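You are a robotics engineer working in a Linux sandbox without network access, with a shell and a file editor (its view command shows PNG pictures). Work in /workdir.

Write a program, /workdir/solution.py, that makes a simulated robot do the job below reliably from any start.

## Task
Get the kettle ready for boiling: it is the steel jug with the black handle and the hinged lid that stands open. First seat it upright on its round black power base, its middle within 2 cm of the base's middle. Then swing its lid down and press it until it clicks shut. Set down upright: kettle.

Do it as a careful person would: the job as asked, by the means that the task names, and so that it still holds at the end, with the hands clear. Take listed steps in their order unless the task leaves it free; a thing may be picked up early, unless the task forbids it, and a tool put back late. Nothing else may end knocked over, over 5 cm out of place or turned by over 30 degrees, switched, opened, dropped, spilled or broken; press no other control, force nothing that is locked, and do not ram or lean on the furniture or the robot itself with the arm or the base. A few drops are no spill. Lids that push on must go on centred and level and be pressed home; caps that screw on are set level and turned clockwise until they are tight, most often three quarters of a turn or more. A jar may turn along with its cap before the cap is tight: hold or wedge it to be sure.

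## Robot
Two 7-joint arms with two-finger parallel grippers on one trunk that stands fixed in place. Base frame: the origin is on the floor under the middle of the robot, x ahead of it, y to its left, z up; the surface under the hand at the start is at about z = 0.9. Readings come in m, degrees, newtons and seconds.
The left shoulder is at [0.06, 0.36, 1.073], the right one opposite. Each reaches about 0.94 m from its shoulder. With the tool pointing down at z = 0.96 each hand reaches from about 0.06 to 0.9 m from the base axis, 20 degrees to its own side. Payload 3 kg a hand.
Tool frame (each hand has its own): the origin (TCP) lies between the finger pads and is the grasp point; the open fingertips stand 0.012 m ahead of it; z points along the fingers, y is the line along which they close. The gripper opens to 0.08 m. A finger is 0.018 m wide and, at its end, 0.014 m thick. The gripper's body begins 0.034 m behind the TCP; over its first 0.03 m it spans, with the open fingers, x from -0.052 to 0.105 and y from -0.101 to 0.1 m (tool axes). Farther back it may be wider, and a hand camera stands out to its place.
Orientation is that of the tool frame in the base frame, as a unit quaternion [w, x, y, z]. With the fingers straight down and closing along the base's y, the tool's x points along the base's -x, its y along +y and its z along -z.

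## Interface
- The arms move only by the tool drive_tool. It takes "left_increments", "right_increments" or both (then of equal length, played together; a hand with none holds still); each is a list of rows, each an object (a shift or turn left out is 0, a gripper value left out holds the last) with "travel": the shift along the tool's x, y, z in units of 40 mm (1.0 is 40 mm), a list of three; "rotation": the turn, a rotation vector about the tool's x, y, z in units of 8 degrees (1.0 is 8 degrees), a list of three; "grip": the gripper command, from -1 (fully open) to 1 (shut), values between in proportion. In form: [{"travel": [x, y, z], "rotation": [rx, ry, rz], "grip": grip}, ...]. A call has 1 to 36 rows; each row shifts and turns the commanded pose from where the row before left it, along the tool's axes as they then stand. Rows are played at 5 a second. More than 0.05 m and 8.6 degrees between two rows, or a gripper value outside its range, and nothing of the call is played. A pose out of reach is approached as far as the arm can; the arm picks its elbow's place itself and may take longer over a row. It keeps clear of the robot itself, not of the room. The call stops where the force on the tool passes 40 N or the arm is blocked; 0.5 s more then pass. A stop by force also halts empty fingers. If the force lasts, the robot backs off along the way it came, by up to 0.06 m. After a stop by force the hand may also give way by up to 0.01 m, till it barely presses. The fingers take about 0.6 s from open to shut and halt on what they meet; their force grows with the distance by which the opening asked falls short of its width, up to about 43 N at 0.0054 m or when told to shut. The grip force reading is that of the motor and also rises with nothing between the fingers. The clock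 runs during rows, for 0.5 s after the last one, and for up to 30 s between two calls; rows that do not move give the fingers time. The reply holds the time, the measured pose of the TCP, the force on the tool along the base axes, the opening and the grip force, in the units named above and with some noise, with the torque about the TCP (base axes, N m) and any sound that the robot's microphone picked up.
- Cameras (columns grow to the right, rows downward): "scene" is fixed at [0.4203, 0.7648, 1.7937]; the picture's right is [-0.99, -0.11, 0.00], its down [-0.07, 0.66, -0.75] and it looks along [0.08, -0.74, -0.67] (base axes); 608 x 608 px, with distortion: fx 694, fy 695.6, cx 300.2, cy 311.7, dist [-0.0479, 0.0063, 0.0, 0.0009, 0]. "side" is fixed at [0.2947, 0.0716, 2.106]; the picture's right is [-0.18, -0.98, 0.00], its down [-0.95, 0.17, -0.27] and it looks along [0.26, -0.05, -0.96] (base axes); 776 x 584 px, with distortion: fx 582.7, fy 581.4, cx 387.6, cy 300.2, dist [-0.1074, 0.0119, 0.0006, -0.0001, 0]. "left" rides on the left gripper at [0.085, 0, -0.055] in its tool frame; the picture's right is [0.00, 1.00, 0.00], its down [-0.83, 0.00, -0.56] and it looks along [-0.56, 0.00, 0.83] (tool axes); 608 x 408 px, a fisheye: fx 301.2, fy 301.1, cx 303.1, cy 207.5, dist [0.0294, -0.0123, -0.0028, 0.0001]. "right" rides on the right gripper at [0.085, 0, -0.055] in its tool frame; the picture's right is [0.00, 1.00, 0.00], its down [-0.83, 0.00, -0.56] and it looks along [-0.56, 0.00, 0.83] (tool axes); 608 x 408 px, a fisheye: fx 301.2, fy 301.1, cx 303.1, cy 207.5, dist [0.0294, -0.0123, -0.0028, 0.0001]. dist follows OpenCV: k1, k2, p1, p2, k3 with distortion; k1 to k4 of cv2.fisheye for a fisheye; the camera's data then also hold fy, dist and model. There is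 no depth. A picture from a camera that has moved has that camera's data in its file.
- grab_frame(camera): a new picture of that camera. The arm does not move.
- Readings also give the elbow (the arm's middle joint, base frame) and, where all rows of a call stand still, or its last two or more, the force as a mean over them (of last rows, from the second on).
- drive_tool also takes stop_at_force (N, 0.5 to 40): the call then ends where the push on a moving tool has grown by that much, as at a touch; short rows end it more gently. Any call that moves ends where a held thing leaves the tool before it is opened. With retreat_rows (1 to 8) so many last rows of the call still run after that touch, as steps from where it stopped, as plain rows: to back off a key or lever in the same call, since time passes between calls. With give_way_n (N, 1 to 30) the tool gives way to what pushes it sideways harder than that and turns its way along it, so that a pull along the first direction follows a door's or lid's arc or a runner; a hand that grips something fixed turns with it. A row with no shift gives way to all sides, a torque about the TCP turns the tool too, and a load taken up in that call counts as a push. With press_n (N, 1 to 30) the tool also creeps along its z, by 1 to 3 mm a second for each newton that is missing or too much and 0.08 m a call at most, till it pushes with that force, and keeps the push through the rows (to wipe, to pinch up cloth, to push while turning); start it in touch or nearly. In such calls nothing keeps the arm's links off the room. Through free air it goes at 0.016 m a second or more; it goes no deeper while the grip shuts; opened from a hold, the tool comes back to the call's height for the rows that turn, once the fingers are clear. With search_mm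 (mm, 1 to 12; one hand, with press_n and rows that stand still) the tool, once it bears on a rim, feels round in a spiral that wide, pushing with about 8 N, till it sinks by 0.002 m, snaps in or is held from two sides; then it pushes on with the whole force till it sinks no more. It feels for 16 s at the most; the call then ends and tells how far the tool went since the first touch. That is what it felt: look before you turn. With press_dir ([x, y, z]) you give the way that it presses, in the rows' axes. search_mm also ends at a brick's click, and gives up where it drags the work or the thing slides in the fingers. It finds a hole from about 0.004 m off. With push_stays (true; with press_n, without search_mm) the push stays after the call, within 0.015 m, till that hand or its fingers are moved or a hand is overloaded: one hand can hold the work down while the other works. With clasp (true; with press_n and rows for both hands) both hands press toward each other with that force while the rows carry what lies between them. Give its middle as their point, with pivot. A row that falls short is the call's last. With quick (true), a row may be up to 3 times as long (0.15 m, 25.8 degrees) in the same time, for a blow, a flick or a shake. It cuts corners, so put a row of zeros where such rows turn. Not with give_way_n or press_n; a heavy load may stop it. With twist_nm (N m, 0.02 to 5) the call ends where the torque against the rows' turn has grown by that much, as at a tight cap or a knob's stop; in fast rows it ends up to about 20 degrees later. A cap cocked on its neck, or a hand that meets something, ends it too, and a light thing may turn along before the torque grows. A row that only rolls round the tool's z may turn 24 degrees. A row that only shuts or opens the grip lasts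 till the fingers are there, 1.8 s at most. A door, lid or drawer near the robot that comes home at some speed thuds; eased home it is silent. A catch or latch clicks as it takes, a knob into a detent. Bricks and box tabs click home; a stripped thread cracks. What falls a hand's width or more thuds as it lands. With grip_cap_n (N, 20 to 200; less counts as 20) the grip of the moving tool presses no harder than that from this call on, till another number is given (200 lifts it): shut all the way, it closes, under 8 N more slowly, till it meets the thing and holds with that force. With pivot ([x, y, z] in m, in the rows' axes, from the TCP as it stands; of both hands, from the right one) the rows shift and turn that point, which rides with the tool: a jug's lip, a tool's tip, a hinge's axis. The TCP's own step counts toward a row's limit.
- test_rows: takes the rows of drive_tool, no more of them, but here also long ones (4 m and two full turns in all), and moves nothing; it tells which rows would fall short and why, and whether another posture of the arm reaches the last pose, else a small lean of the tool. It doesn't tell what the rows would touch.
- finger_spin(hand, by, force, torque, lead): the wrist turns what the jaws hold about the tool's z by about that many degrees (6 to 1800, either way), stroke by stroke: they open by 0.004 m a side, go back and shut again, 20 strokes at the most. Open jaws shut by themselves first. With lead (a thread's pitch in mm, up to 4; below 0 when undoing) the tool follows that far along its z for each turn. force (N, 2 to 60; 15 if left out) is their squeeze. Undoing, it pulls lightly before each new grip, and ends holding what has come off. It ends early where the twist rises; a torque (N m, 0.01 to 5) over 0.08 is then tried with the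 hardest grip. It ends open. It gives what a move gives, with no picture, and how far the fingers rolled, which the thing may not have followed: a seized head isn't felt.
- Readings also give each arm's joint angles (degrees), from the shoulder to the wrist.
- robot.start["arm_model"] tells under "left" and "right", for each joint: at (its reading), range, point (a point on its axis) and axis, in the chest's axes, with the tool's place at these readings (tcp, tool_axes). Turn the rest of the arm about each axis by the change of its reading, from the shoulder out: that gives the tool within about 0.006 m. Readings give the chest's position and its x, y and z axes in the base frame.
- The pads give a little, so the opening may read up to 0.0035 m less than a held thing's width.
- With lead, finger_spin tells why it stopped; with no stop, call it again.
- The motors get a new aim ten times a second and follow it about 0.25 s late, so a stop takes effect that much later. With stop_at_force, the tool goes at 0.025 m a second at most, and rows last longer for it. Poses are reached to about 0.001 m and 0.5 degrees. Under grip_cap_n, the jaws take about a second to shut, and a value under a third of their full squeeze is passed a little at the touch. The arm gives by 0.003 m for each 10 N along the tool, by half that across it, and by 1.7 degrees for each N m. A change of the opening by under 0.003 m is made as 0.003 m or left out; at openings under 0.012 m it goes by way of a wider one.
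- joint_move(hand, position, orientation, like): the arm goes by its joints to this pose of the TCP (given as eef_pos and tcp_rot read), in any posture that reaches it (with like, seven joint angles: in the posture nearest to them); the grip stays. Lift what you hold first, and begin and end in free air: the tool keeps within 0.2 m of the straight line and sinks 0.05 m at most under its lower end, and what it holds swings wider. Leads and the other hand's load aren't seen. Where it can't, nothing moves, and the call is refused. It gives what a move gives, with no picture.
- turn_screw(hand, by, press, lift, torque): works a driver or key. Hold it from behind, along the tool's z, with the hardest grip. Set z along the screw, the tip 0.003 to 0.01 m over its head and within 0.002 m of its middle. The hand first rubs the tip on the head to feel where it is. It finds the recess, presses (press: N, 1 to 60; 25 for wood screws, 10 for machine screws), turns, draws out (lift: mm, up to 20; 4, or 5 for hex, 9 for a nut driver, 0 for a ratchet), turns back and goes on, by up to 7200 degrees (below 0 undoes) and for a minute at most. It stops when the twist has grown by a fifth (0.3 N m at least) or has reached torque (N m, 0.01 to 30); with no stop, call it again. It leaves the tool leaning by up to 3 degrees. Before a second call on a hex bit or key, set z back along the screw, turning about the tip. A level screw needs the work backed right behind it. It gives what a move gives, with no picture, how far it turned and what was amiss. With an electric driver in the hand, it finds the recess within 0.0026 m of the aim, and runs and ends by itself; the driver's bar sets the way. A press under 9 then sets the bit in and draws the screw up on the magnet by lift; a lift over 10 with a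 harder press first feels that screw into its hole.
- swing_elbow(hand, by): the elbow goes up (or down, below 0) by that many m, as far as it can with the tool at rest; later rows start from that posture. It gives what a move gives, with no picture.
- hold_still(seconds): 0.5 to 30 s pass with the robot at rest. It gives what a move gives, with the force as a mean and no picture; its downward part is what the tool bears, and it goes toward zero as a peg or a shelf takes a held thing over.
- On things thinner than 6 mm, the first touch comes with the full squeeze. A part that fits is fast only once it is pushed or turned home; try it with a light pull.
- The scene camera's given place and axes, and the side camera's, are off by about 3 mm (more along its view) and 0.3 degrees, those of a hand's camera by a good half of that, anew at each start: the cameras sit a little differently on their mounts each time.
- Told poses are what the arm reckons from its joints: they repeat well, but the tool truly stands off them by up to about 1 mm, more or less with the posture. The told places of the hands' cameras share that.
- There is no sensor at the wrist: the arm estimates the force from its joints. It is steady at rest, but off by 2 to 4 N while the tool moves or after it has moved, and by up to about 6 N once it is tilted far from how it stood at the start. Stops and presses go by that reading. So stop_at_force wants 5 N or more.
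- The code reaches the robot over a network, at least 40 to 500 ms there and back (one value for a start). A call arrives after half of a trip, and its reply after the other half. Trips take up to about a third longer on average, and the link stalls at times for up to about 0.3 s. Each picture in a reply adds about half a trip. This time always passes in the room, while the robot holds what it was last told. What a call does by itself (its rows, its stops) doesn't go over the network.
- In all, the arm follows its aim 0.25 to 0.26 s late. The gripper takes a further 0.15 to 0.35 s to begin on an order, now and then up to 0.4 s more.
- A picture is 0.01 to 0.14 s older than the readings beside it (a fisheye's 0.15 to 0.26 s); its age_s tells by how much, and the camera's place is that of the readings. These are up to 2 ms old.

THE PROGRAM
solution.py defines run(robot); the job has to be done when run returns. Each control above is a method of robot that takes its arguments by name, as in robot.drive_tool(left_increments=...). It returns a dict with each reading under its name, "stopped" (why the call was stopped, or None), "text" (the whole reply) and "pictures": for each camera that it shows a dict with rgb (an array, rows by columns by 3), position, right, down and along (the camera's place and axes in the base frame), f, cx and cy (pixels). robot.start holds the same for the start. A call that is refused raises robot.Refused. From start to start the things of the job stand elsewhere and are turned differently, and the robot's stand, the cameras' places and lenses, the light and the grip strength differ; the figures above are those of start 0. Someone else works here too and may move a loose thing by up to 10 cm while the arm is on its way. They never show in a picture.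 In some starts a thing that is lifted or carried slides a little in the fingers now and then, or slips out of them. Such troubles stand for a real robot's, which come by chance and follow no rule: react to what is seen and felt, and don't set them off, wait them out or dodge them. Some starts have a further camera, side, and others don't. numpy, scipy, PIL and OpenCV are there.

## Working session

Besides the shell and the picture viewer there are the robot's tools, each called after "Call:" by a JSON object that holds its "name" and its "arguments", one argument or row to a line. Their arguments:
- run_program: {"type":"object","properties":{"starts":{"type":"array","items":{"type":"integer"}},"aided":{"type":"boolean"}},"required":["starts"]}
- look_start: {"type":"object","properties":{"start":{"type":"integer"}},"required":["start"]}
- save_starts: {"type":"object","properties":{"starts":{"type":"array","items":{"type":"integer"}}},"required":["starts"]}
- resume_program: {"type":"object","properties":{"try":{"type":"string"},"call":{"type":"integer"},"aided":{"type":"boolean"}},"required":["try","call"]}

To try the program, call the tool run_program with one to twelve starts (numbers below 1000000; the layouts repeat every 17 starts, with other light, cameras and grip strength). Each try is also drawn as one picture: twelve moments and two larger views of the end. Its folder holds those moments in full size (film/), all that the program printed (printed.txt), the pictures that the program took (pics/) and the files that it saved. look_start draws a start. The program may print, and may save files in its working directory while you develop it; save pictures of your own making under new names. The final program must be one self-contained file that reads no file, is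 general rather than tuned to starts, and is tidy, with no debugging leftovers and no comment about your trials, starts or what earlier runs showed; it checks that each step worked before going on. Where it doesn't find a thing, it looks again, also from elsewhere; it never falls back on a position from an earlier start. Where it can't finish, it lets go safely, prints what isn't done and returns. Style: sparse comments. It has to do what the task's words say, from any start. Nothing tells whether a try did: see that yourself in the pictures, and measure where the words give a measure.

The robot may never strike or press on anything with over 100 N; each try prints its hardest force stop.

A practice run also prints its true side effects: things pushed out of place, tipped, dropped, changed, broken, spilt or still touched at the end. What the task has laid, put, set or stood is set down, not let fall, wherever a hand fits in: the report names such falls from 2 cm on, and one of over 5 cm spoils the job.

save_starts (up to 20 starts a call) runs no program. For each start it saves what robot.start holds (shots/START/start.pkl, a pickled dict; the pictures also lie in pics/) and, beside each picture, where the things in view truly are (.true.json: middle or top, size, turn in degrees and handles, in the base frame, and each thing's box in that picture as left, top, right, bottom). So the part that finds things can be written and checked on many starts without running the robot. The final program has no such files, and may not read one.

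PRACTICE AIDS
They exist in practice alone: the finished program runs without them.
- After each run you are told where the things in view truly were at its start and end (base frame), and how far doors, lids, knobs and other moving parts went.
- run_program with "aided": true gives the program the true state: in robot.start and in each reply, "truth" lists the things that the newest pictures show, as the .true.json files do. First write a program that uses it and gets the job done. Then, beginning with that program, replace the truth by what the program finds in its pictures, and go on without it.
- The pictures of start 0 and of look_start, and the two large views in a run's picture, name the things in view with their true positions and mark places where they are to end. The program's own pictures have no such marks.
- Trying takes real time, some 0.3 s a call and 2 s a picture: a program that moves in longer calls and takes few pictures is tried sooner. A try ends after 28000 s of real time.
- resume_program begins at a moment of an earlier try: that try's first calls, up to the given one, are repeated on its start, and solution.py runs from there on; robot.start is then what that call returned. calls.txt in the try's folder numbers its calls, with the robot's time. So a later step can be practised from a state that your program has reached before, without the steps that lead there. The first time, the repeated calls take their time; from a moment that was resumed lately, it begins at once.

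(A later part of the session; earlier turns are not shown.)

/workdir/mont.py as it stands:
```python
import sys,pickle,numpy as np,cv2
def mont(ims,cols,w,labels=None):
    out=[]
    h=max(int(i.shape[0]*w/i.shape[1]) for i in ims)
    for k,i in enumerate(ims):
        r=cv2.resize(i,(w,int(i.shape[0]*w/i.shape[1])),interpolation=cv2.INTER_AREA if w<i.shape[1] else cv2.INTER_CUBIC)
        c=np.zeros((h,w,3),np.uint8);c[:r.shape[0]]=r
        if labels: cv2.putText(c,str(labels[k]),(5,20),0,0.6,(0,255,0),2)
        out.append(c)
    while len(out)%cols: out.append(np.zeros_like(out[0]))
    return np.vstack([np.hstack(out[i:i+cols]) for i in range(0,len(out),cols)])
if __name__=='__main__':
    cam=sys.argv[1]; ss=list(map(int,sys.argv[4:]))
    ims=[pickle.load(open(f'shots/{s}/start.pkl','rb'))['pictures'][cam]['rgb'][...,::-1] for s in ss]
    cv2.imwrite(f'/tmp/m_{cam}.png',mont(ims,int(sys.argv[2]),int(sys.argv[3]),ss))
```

View /tmp/m_right.png

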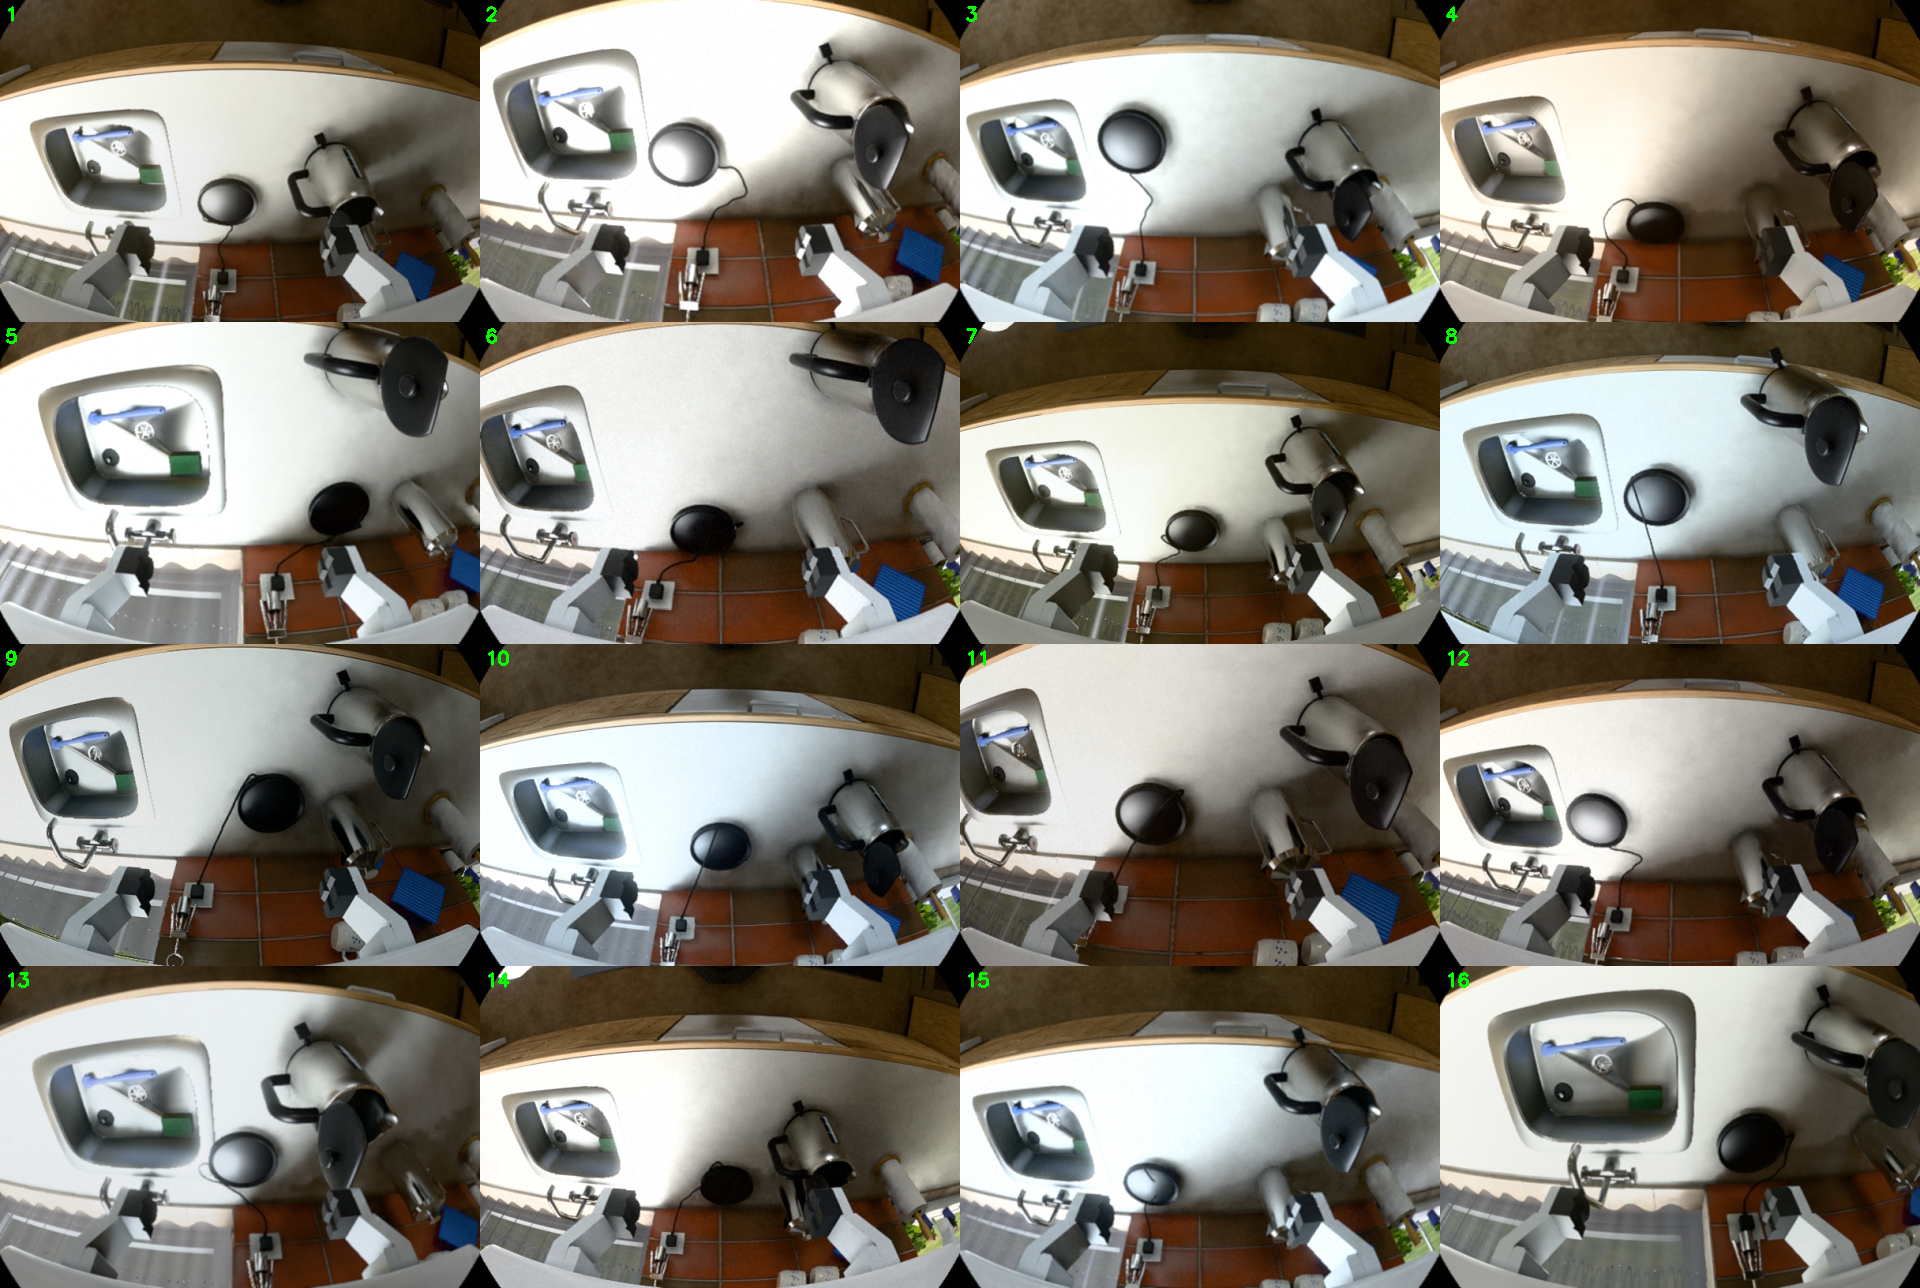

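View /tmp/m_scene.png

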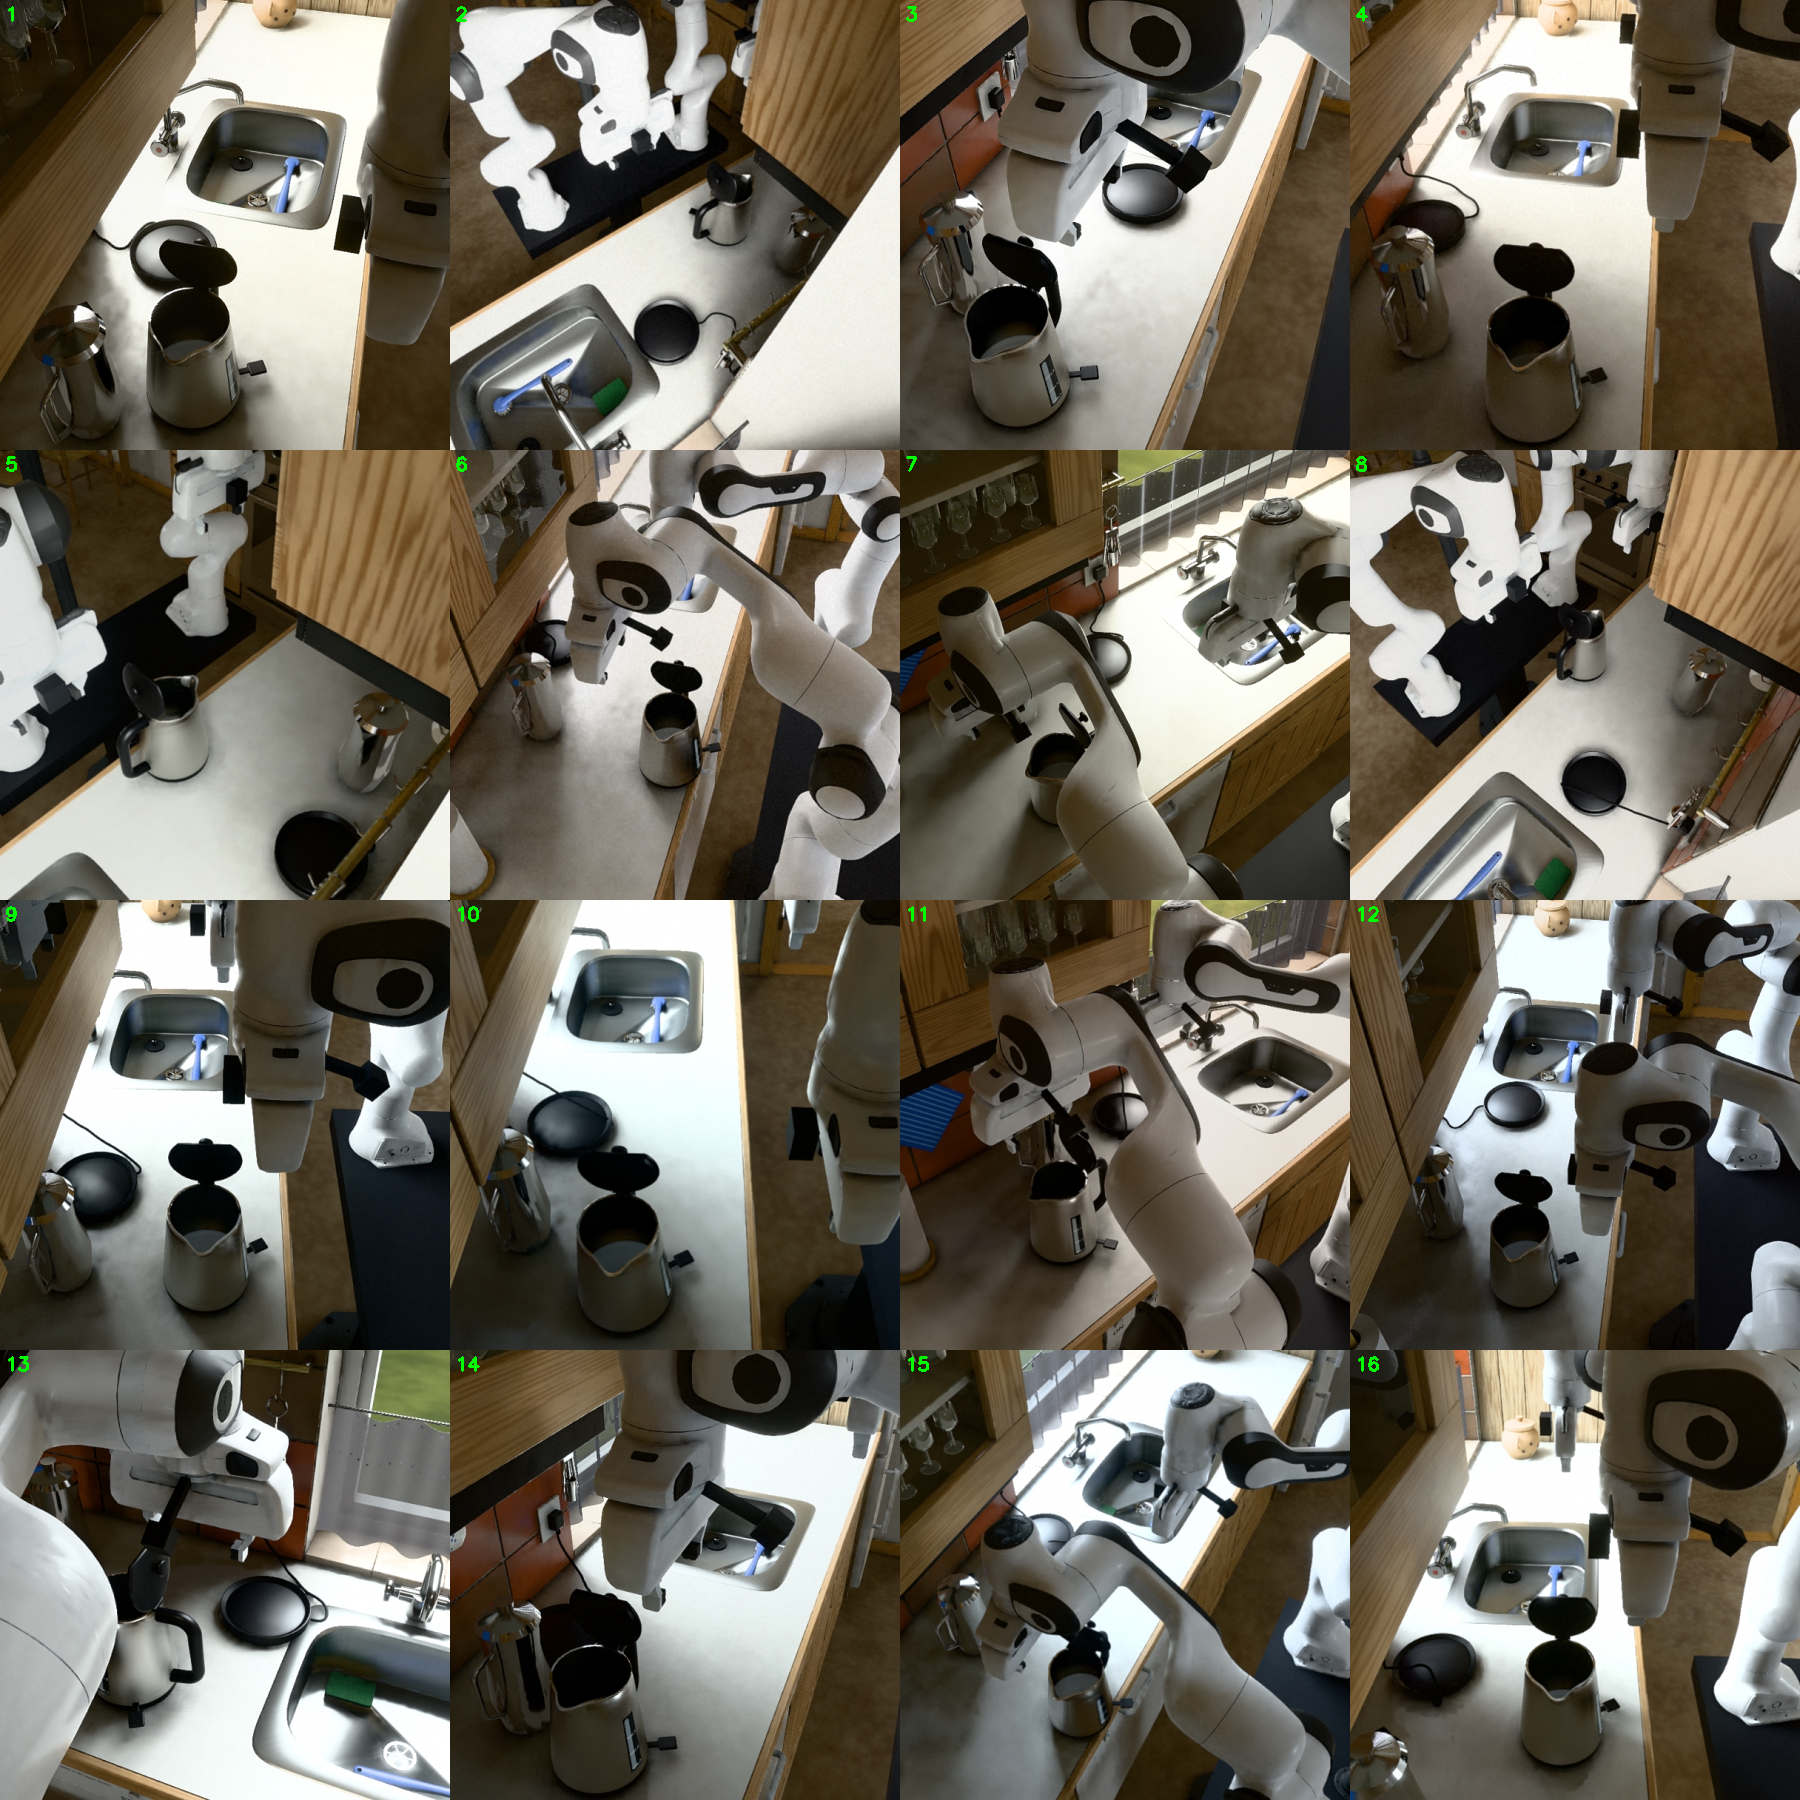

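```bash
cd /workdir; cat > crop.py <<'E'
import sys,pickle,json,numpy as np,cv2
from mont import mont
name=sys.argv[1]; pad=float(sys.argv[2]); ims=[];lab=[]
for a in sys.argv[5:]:
    s,cam=a.split(':')
    im=pickle.load(open(f'shots/{s}/start.pkl','rb'))['pictures'][cam]['rgb'][...,::-1]
    T=[t for t in json.load(open(f'shots/{s}/pics/000_{cam}.true.json'))['things'] if t['name']==name and 'box' in t]
    if not T: continue
    l,t,r,b=T[0]['box'];c=((l+r)/2,(t+b)/2);h=int(max(r-l,b-t)*pad)
    p=cv2.getRectSubPix(np.ascontiguousarray(im),(h,h),c)
    p=(255*(p/255.)**0.6).astype(np.uint8)
    ims.append(p);lab.append(a)
cv2.imwrite('/tmp/c.png',mont(ims,int(sys.argv[3]),int(sys.argv[4]),lab))
E
python3 crop.py "kettle base" 2.0 4 450 8:right 8:scene 8:side 10:scene 10:right 11:right 11:scene 15:right 15:side 16:scene 13:scene 3:scene; cp /tmp/c.png /tmp/c1.png;  python3 crop.py "kettle" 1.6 4 450 13:right 13:scene 2:right 16:right 14:scene 3:scene 5:scene 1:scene 0:left 0:side 1:left 3:left
```

```text
(no output)
```

View /tmp/c1.png

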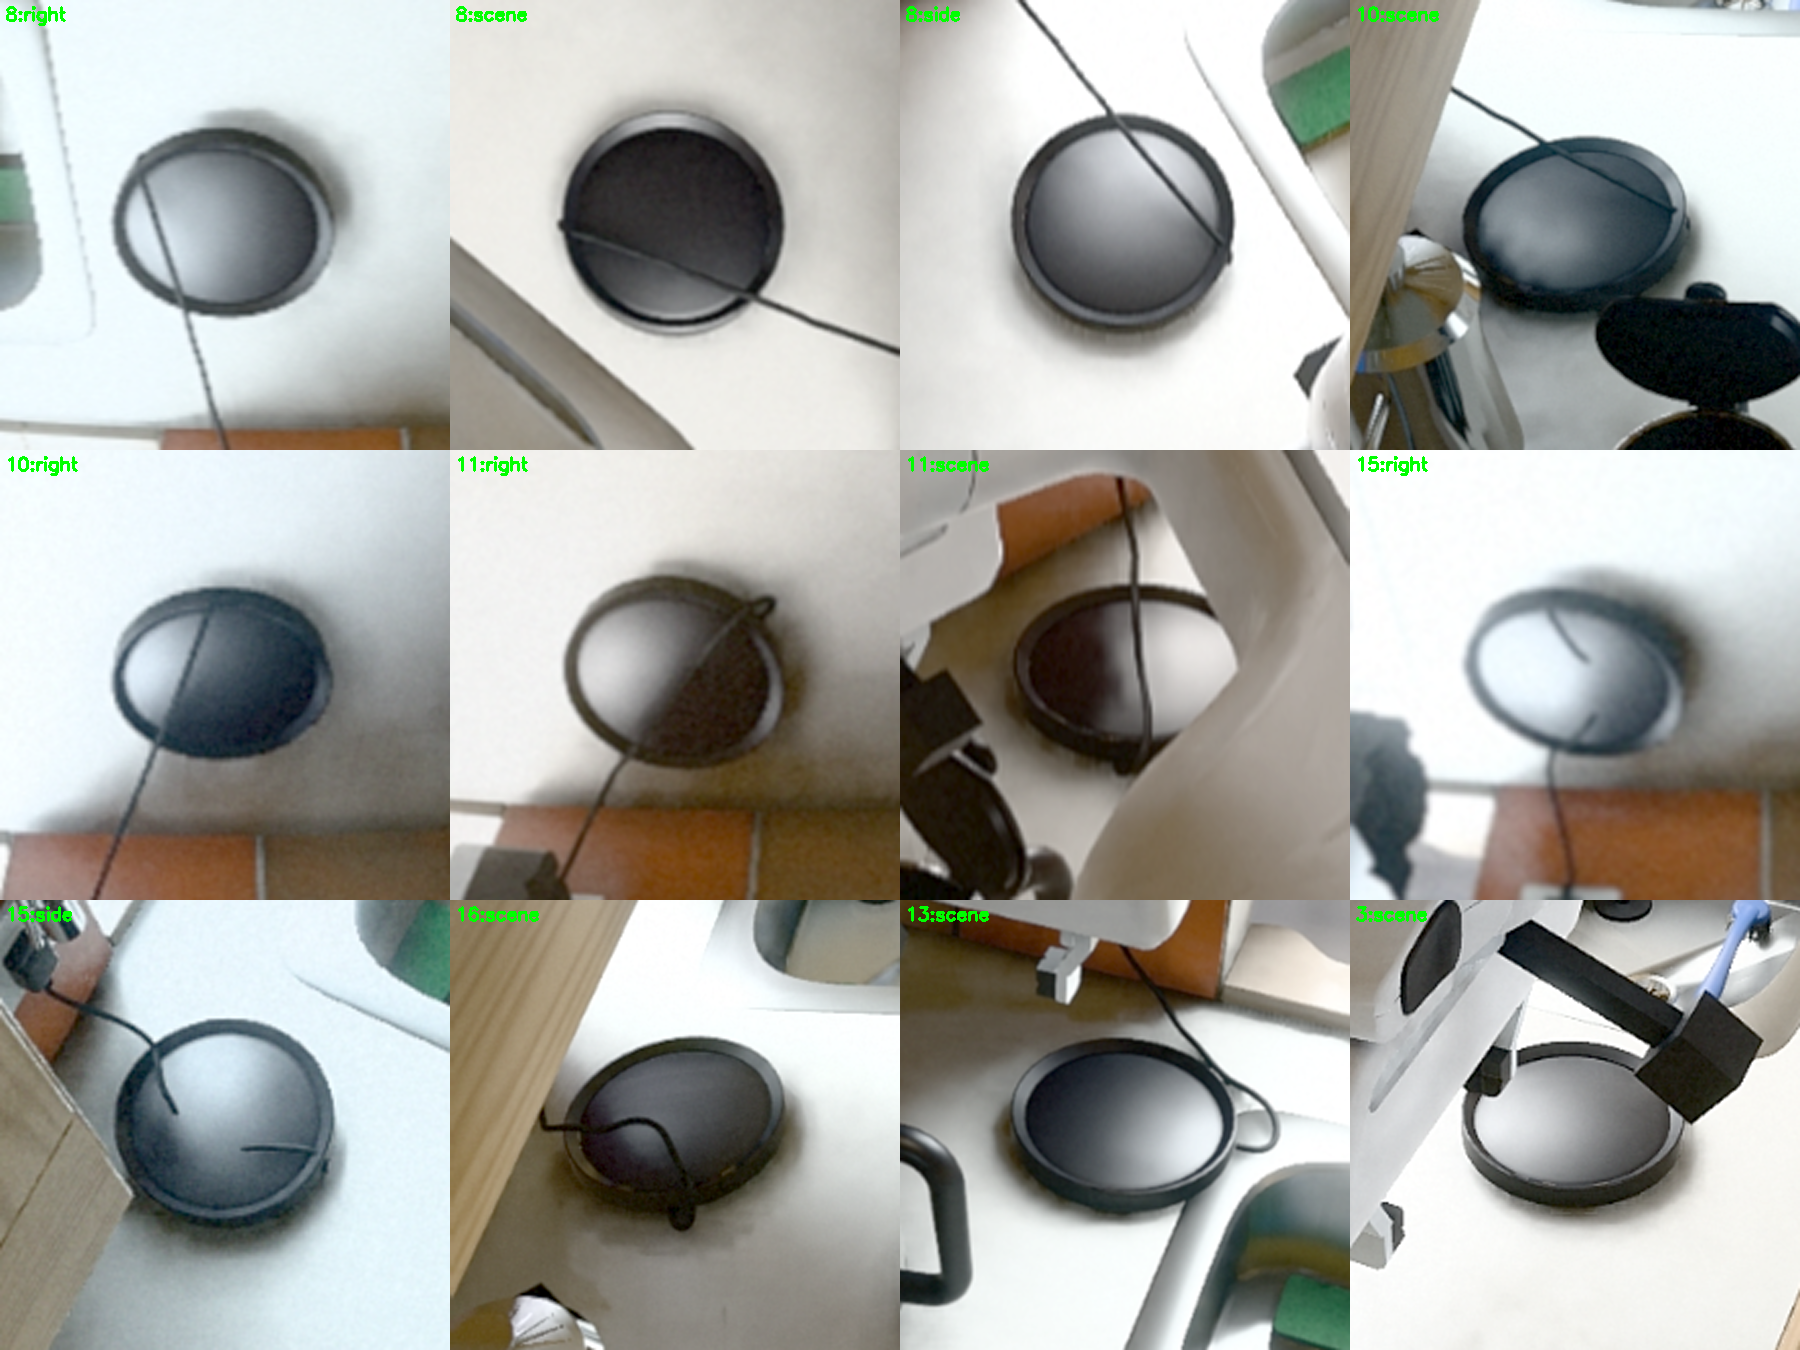

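View /tmp/c.png

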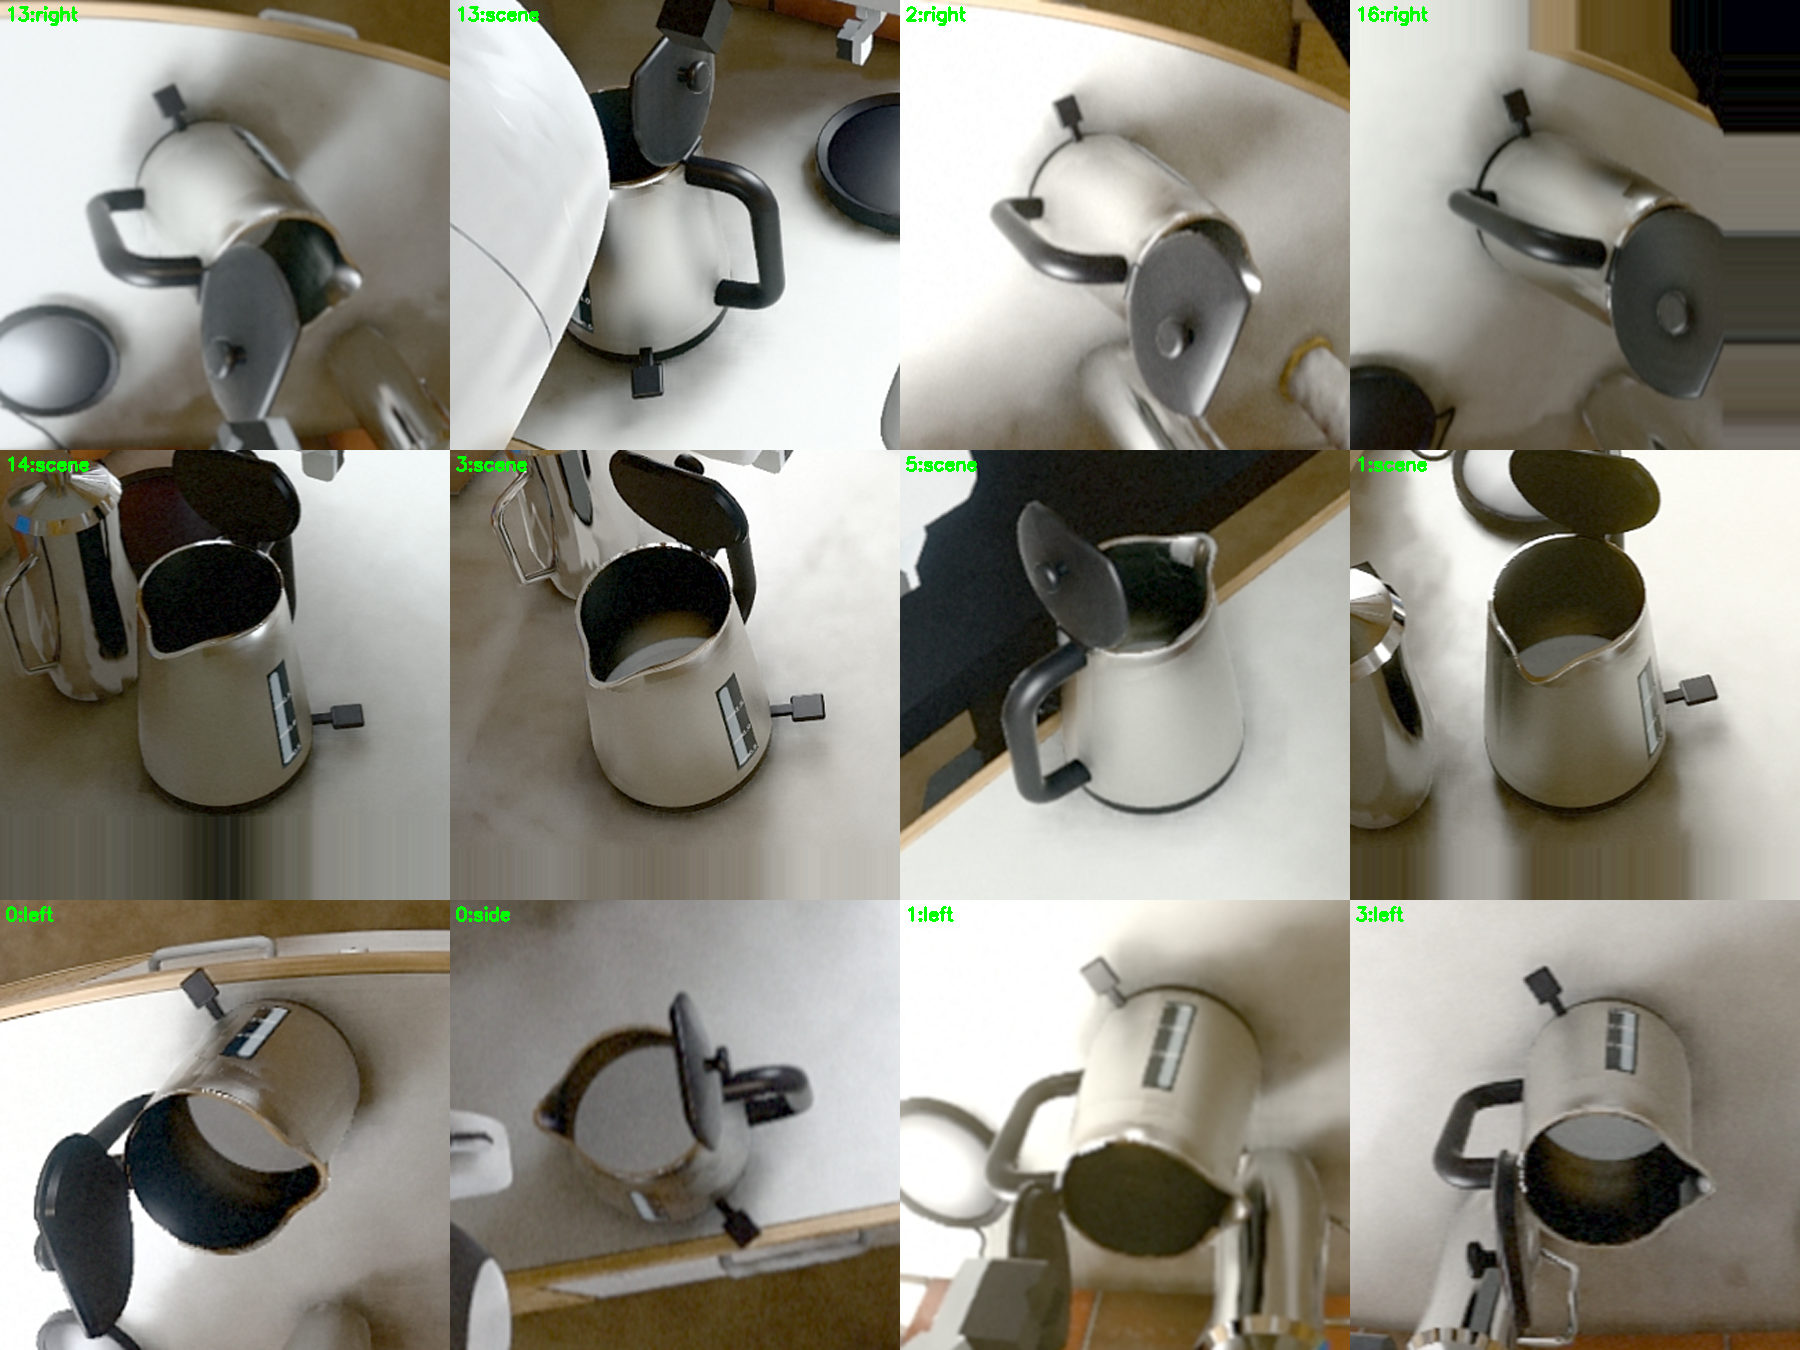

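```bash
cd /workdir; cat > geo.py <<'E'
import numpy as np,cv2,pickle,json,glob
def project(p,P):
    P=np.asarray(P,float)-np.asarray(p['position'])
    x,y,z=P@np.asarray(p['right']),P@np.asarray(p['down']),P@np.asarray(p['along'])
    k=np.asarray(p.get('dist',np.zeros(5)))
    if p.get('model')=='fisheye':
        r=np.hypot(x,y)+1e-12; t=np.arctan2(r,z); t2=t*t
        s=t*(1+t2*(k[0]+t2*(k[1]+t2*(k[2]+t2*k[3]))))/r
        u,v=x*s,y*s; ok=t<1.35
    else:
        ok=z>0.02; z=np.where(ok,z,1); a,b=x/z,y/z; r2=a*a+b*b; ok=ok&(r2<1.2)
        s=1+r2*(k[0]+r2*(k[1]+r2*k[4]))
        u=a*s+2*k[2]*a*b+k[3]*(r2+2*a*a); v=b*s+k[2]*(r2+2*b*b)+2*k[3]*a*b
    uv=np.stack([p['cx']+p['f']*u,p['cy']+p.get('fy',p['f'])*v],-1)
    return np.where(ok[...,None],uv,-1e4)
def ray(p,uv):
    uv=np.asarray(uv,float).reshape(-1,1,2)
    K=np.array([[p['f'],0,p['cx']],[0,p['fy'],p['cy']],[0,0,1.]])
    if p['model']=='fisheye': n=cv2.fisheye.undistortPoints(uv,K,np.asarray(p['dist']))
    else: n=cv2.undistortPoints(uv,K,np.asarray(p['dist']))
    n=n.reshape(-1,2)
    d=n[:,:1]*np.asarray(p['right'])+n[:,1:]*np.asarray(p['down'])+np.asarray(p['along'])
    return d/np.linalg.norm(d,axis=1,keepdims=True)
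def onz(p,uv,z):
    d=ray(p,uv);o=np.asarray(p['position']);return o+d*((z-o[2])/d[:,2:])
def tri(obs):
    A=np.zeros((3,3));b=np.zeros(3)
    for p,uv in obs:
        d=ray(p,uv)[0];M=np.eye(3)-np.outer(d,d);A+=M;b+=M@np.asarray(p['position'])
    return np.linalg.solve(A,b)
def ortho(p,z,x0=0.2,x1=1.2,y0=-0.8,y1=0.7,res=0.003):
    X,Y=np.meshgrid(np.arange(x1,x0,-res),np.arange(y1,y0,-res),indexing='ij')
    uv=project(p,np.stack([X,Y,np.full_like(X,z)],-1)).astype(np.float32)
    return cv2.remap(p['rgb'],uv[...,0],uv[...,1],cv2.INTER_LINEAR)
def start(s): return pickle.load(open(f'/workdir/shots/{s}/start.pkl','rb'))
def truth(s):
    T={}
    for f in glob.glob(f'/workdir/shots/{s}/pics/*.true.json'):
        for t in json.load(open(f))['things']: T[t['name']]=t
    return T
def loadpic(f):
    p=json.load(open(f[:-4]+'.json'))
    for k in ('position','right','down','along','dist'): p[k]=np.array(p[k])
    p['rgb']=np.ascontiguousarray(cv2.imread(f)[...,::-1]);return p
E
cat > o.py <<'E'
from geo import *; from mont import mont
ims=[]
for s in range(17):
    d=start(s);T=truth(s)
    im=ortho(d['pictures']['right'],0.9)[...,::-1].copy()
    im=(255*(im/255.)**0.7).astype(np.uint8)
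    f=lambda x,y:(int((0.7-y)/0.003),int((1.2-x)/0.003))
    k=T['kettle']['centre'];cv2.circle(im,f(k[0],k[1]+0.0315),26,(0,0,255),1)
    for x in np.arange(0.2,1.2,0.2): cv2.line(im,f(x,0.7),f(x,0.66),(0,255,255),1)
    cv2.line(im,f(0.2,0),f(0.3,0),(0,255,255),1)
    ims.append(im)
cv2.imwrite('/tmp/c.png',mont(ims[1:],4,500,list(range(1,17))))
E
python3 o.py; python3 - <<'E'
import sys; sys.path.insert(0,'/workdir')
from geo import *
for s in range(17):
    G=set()
    for f in glob.glob(f'/workdir/shots/{s}/pics/*.true.json'):
        for t in json.load(open(f))['things']:
            if t['name'] in('snaps glass','vacuum jug','vacuum jug stopper','glass cupboard door','corkscrew'): G.add((t['name'][:20],tuple(t['centre']),tuple(t.get('size',())),tuple(t.get('pivot',()))))
    G=sorted(G); sn=[g[1] for g in G if g[0]=='snaps glass']
    print(s,sorted(sn,key=lambda a:a[1])[:1],sorted(sn,key=lambda a:a[1])[-1:],[g for g in G if g[0]!='snaps glass'])
E
```

```text
0 [(0.8, 0.09, 1.509)] [(0.799, 0.44, 1.509)] []
1 [(0.85, -0.01, 1.509)] [(0.852, 0.201, 1.509)] []
2 [] [] [('corkscrew', (0.937, -0.26, 1.206), (0.044, 0.008, 0.181), ()), ('vacuum jug stopper', (0.8, 0.155, 1.128), (0.104, 0.104, 0.054), ())]
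3 [] [] [('glass cupboard door', (0.67, 0.216, 1.764), (), (0.661, -0.035, 1.443))]
4 [(0.85, 0.04, 1.509)] [(0.85, 0.04, 1.509)] []
5 [] [] [('corkscrew', (0.937, -0.31, 1.206), (0.044, 0.008, 0.181), ())]
6 [(0.75, -0.01, 1.509)] [(0.751, 0.133, 1.509)] [('glass cupboard door', (0.62, 0.166, 1.764), (), (0.611, -0.085, 1.443)), ('vacuum jug stopper', (0.75, 0.105, 1.128), (0.104, 0.104, 0.054), ())]
7 [(0.8, 0.09, 1.509)] [(0.803, 0.371, 1.509)] [('vacuum jug stopper', (0.8, 0.205, 1.128), (0.104, 0.104, 0.054), ())]
8 [(0.804, 0.058, 1.509)] [(0.803, 0.271, 1.509)] [('glass cupboard door', (0.67, 0.166, 1.764), (), (0.661, -0.085, 1.443)), ('vacuum jug stopper', (0.8, 0.105, 1.128), (0.104, 0.104, 0.054), ())]
9 [(0.75, 0.04, 1.509)] [(0.754, 0.108, 1.509)] [('glass cupboard door', (0.62, 0.216, 1.764), (), (0.611, -0.035, 1.443))]
10 [] [] []
11 [(0.7, -0.06, 1.509)] [(0.702, 0.151, 1.509)] [('vacuum jug', (0.7, 0.078, 1.008), (0.157, 0.105, 0.215), ()), ('vacuum jug stopper', (0.7, 0.055, 1.128), (0.104, 0.104, 0.054), ())]
12 [(0.8, 0.04, 1.509)] [(0.8, 0.04, 1.509)] []
13 [] [] [('vacuum jug stopper', (0.75, 0.155, 1.128), (0.104, 0.104, 0.054), ())]
14 [(0.804, 0.158, 1.509)] [(0.799, 0.44, 1.509)] [('glass cupboard door', (0.67, 0.266, 1.764), (), (0.661, 0.015, 1.443)), ('vacuum jug stopper', (0.8, 0.205, 1.128), (0.104, 0.104, 0.054), ())]
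15 [(0.854, 0.108, 1.509)] [(0.853, 0.321, 1.509)] [('vacuum jug stopper', (0.85, 0.155, 1.128), (0.104, 0.104, 0.054), ())]
16 [(0.75, -0.01, 1.509)] [(0.75, -0.01, 1.509)] [('corkscrew', (0.887, -0.31, 1.206), (0.044, 0.008, 0.181), ()), ('vacuum jug stopper', (0.75, 0.105, 1.128), (0.104, 0.104, 0.054), ())]
```

View /tmp/c.png

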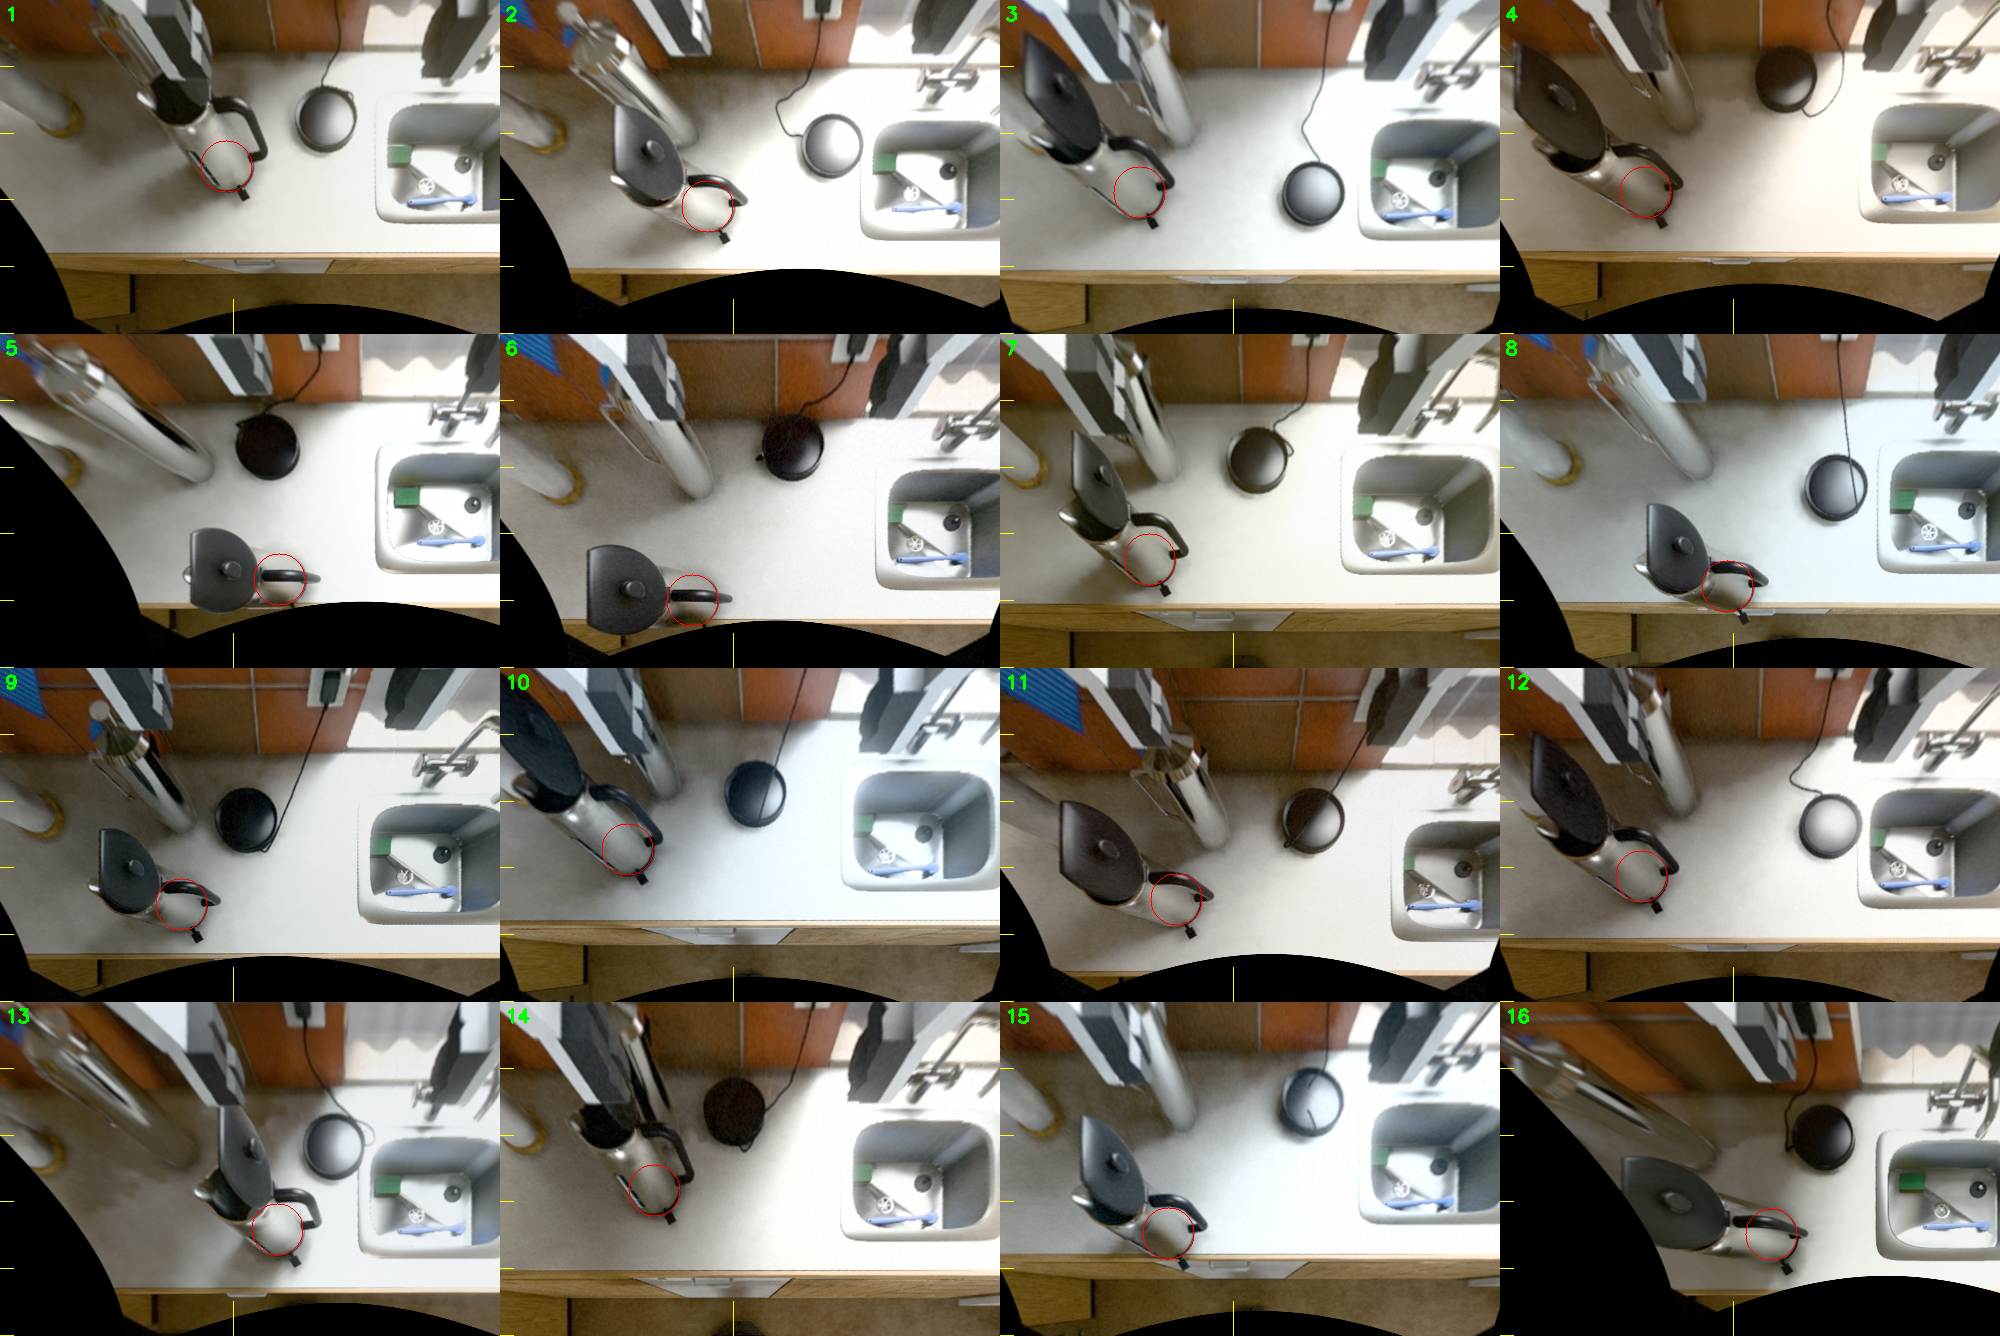

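```bash
cd /workdir; mkdir -p dev; cat > dev/lib.py <<'E'
import numpy as np, cv2, time
from scipy.spatial.transform import Rotation as Rot
UP=np.array([0,0,1.])
def q2R(q): return Rot.from_quat([q[1],q[2],q[3],q[0]]).as_matrix()
def R2q(R):
    x,y,z,w=Rot.from_matrix(R).as_quat(); return [float(w),float(x),float(y),float(z)]
def hdir(deg): return np.array([np.cos(np.radians(deg)),np.sin(np.radians(deg)),0])
def aim(az,pitch,camup=False):
    f=hdir(az);a=np.radians(pitch)
    z=f*np.cos(a)-UP*np.sin(a); x=-f*np.sin(a)-UP*np.cos(a)
    if camup: x=-x
    return np.column_stack([x,np.cross(z,x),z])
class B:
    def __init__(s,robot): s.r=robot; s.last=robot.start
    def pose(s,h): return np.array(s.last[h+'_eef_pos']),q2R(s.last[h+'_tcp_rot'])
    def rows(s,h,way,step=0.03,turn=7,grip=None):
        p,R=s.pose(h);out=[]
        for p1,R1 in way:
            p1=np.asarray(p1,float)
            rv=Rot.from_matrix(R.T@R1).as_rotvec()
            n=max(1,int(np.ceil(max(np.linalg.norm(p1-p)/step,np.degrees(np.linalg.norm(rv))/turn))))
            d=(p1-p)/n;dR=Rot.from_rotvec(rv/n).as_matrix()
            for i in range(n):
                row={'travel':(R.T@d/0.04).tolist(),'rotation':(np.degrees(rv/n)/8).tolist()}
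                if grip is not None: row['grip']=grip
                out.append(row);R=R@dR
            p=p1
        return out
    def go(s,h,way,step=0.03,turn=7,grip=None,**kw):
        rows=s.rows(h,way,step,turn,grip)
        for i in range(0,len(rows),36):
            s.last=s.r.drive_tool(**{h+'_increments':rows[i:i+36]},**kw)
            if s.last['stopped']: break
        p,R=s.pose(h)
        print('go',h,'t',s.last['t'],'p',p,'err',np.round(1000*(p-way[-1][0]),1),round(np.degrees(Rot.from_matrix(R.T@way[-1][1]).magnitude()),1),'F',s.last[h+'_wrist_force'],'T',s.last[h+'_torque'],'w',s.last[h+'_grip_width'],'q',s.last[h+'_joint angles'],s.last['stopped'],list(s.last.get('pictures',{})))
        return s.last
    def grip(s,h,g,n=3,**kw):
        s.last=s.r.drive_tool(**{h+'_increments':[{'grip':g}]*n},**kw)
        print('grip',s.last[h+'_grip_width'],s.last[h+'_grasp_force'],s.last[h+'_wrist_force'],s.last['stopped'])
    def pic(s,c):
        r=s.r.grab_frame(camera=c); return r['pictures'][c]
    def still(s,h,t=1):
        s.last=s.r.hold_still(seconds=t); print('still',s.last[h+'_eef_pos'],s.last[h+'_wrist_force'],s.last[h+'_torque'],s.last[h+'_grip_width'],s.last[h+'_grasp_force'])
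def thing(r,n):
    for t in r.get('truth',[]):
        if t['name']==n: return t
E
cat > dev/e1.py <<'E'
def run(robot):
    b=B(robot); h='right'
    print(type(robot.start['truth']))
    k=thing(robot.start,'kettle'); c=np.array(k['centre'])+[0,0.0315,0]; c[2]=0.9
    print(c)
    # side views
    b.go('left',[([0.35,0.42,1.36],aim(0,90))])
    b.go(h,[([0.45,-0.12,1.2],aim(45,70))]); b.pic(h)
    print(b.last['text'])
    R=aim(90,40)
    g=c+hdir(-90)*0.128+UP*0.13
    b.go(h,[(g-R[:,2]*0.14,R)]); b.pic(h)
    b.go(h,[(g-R[:,2]*0.06,R)]); b.pic(h)
    b.go('left',[([0.32,0.22,1.3],aim(-20,80))]); b.pic('left')
    b.go(h,[(g,R)],step=0.01,stop_at_force=10); b.pic(h)
    b.still(h)
    b.grip(h,1,5); b.still(h); b.pic(h); b.pic('left')
    b.go(h,[(g+UP*0.04,R)],step=0.005); b.still(h,2); b.pic(h); b.pic('left');r=robot.grab_frame(camera='scene'); print(thing(r,'kettle'))
    b.still(h,5);r=robot.grab_frame(camera='scene'); print(thing(r,'kettle'))
    b.go(h,[(g,R)],step=0.005); b.still(h)
    b.grip(h,-1,4)
    b.go(h,[(g-R[:,2]*0.14,R)]); b.pic(h)
E
cat dev/lib.py dev/e1.py > solution.py
```

```text
(no output)
```

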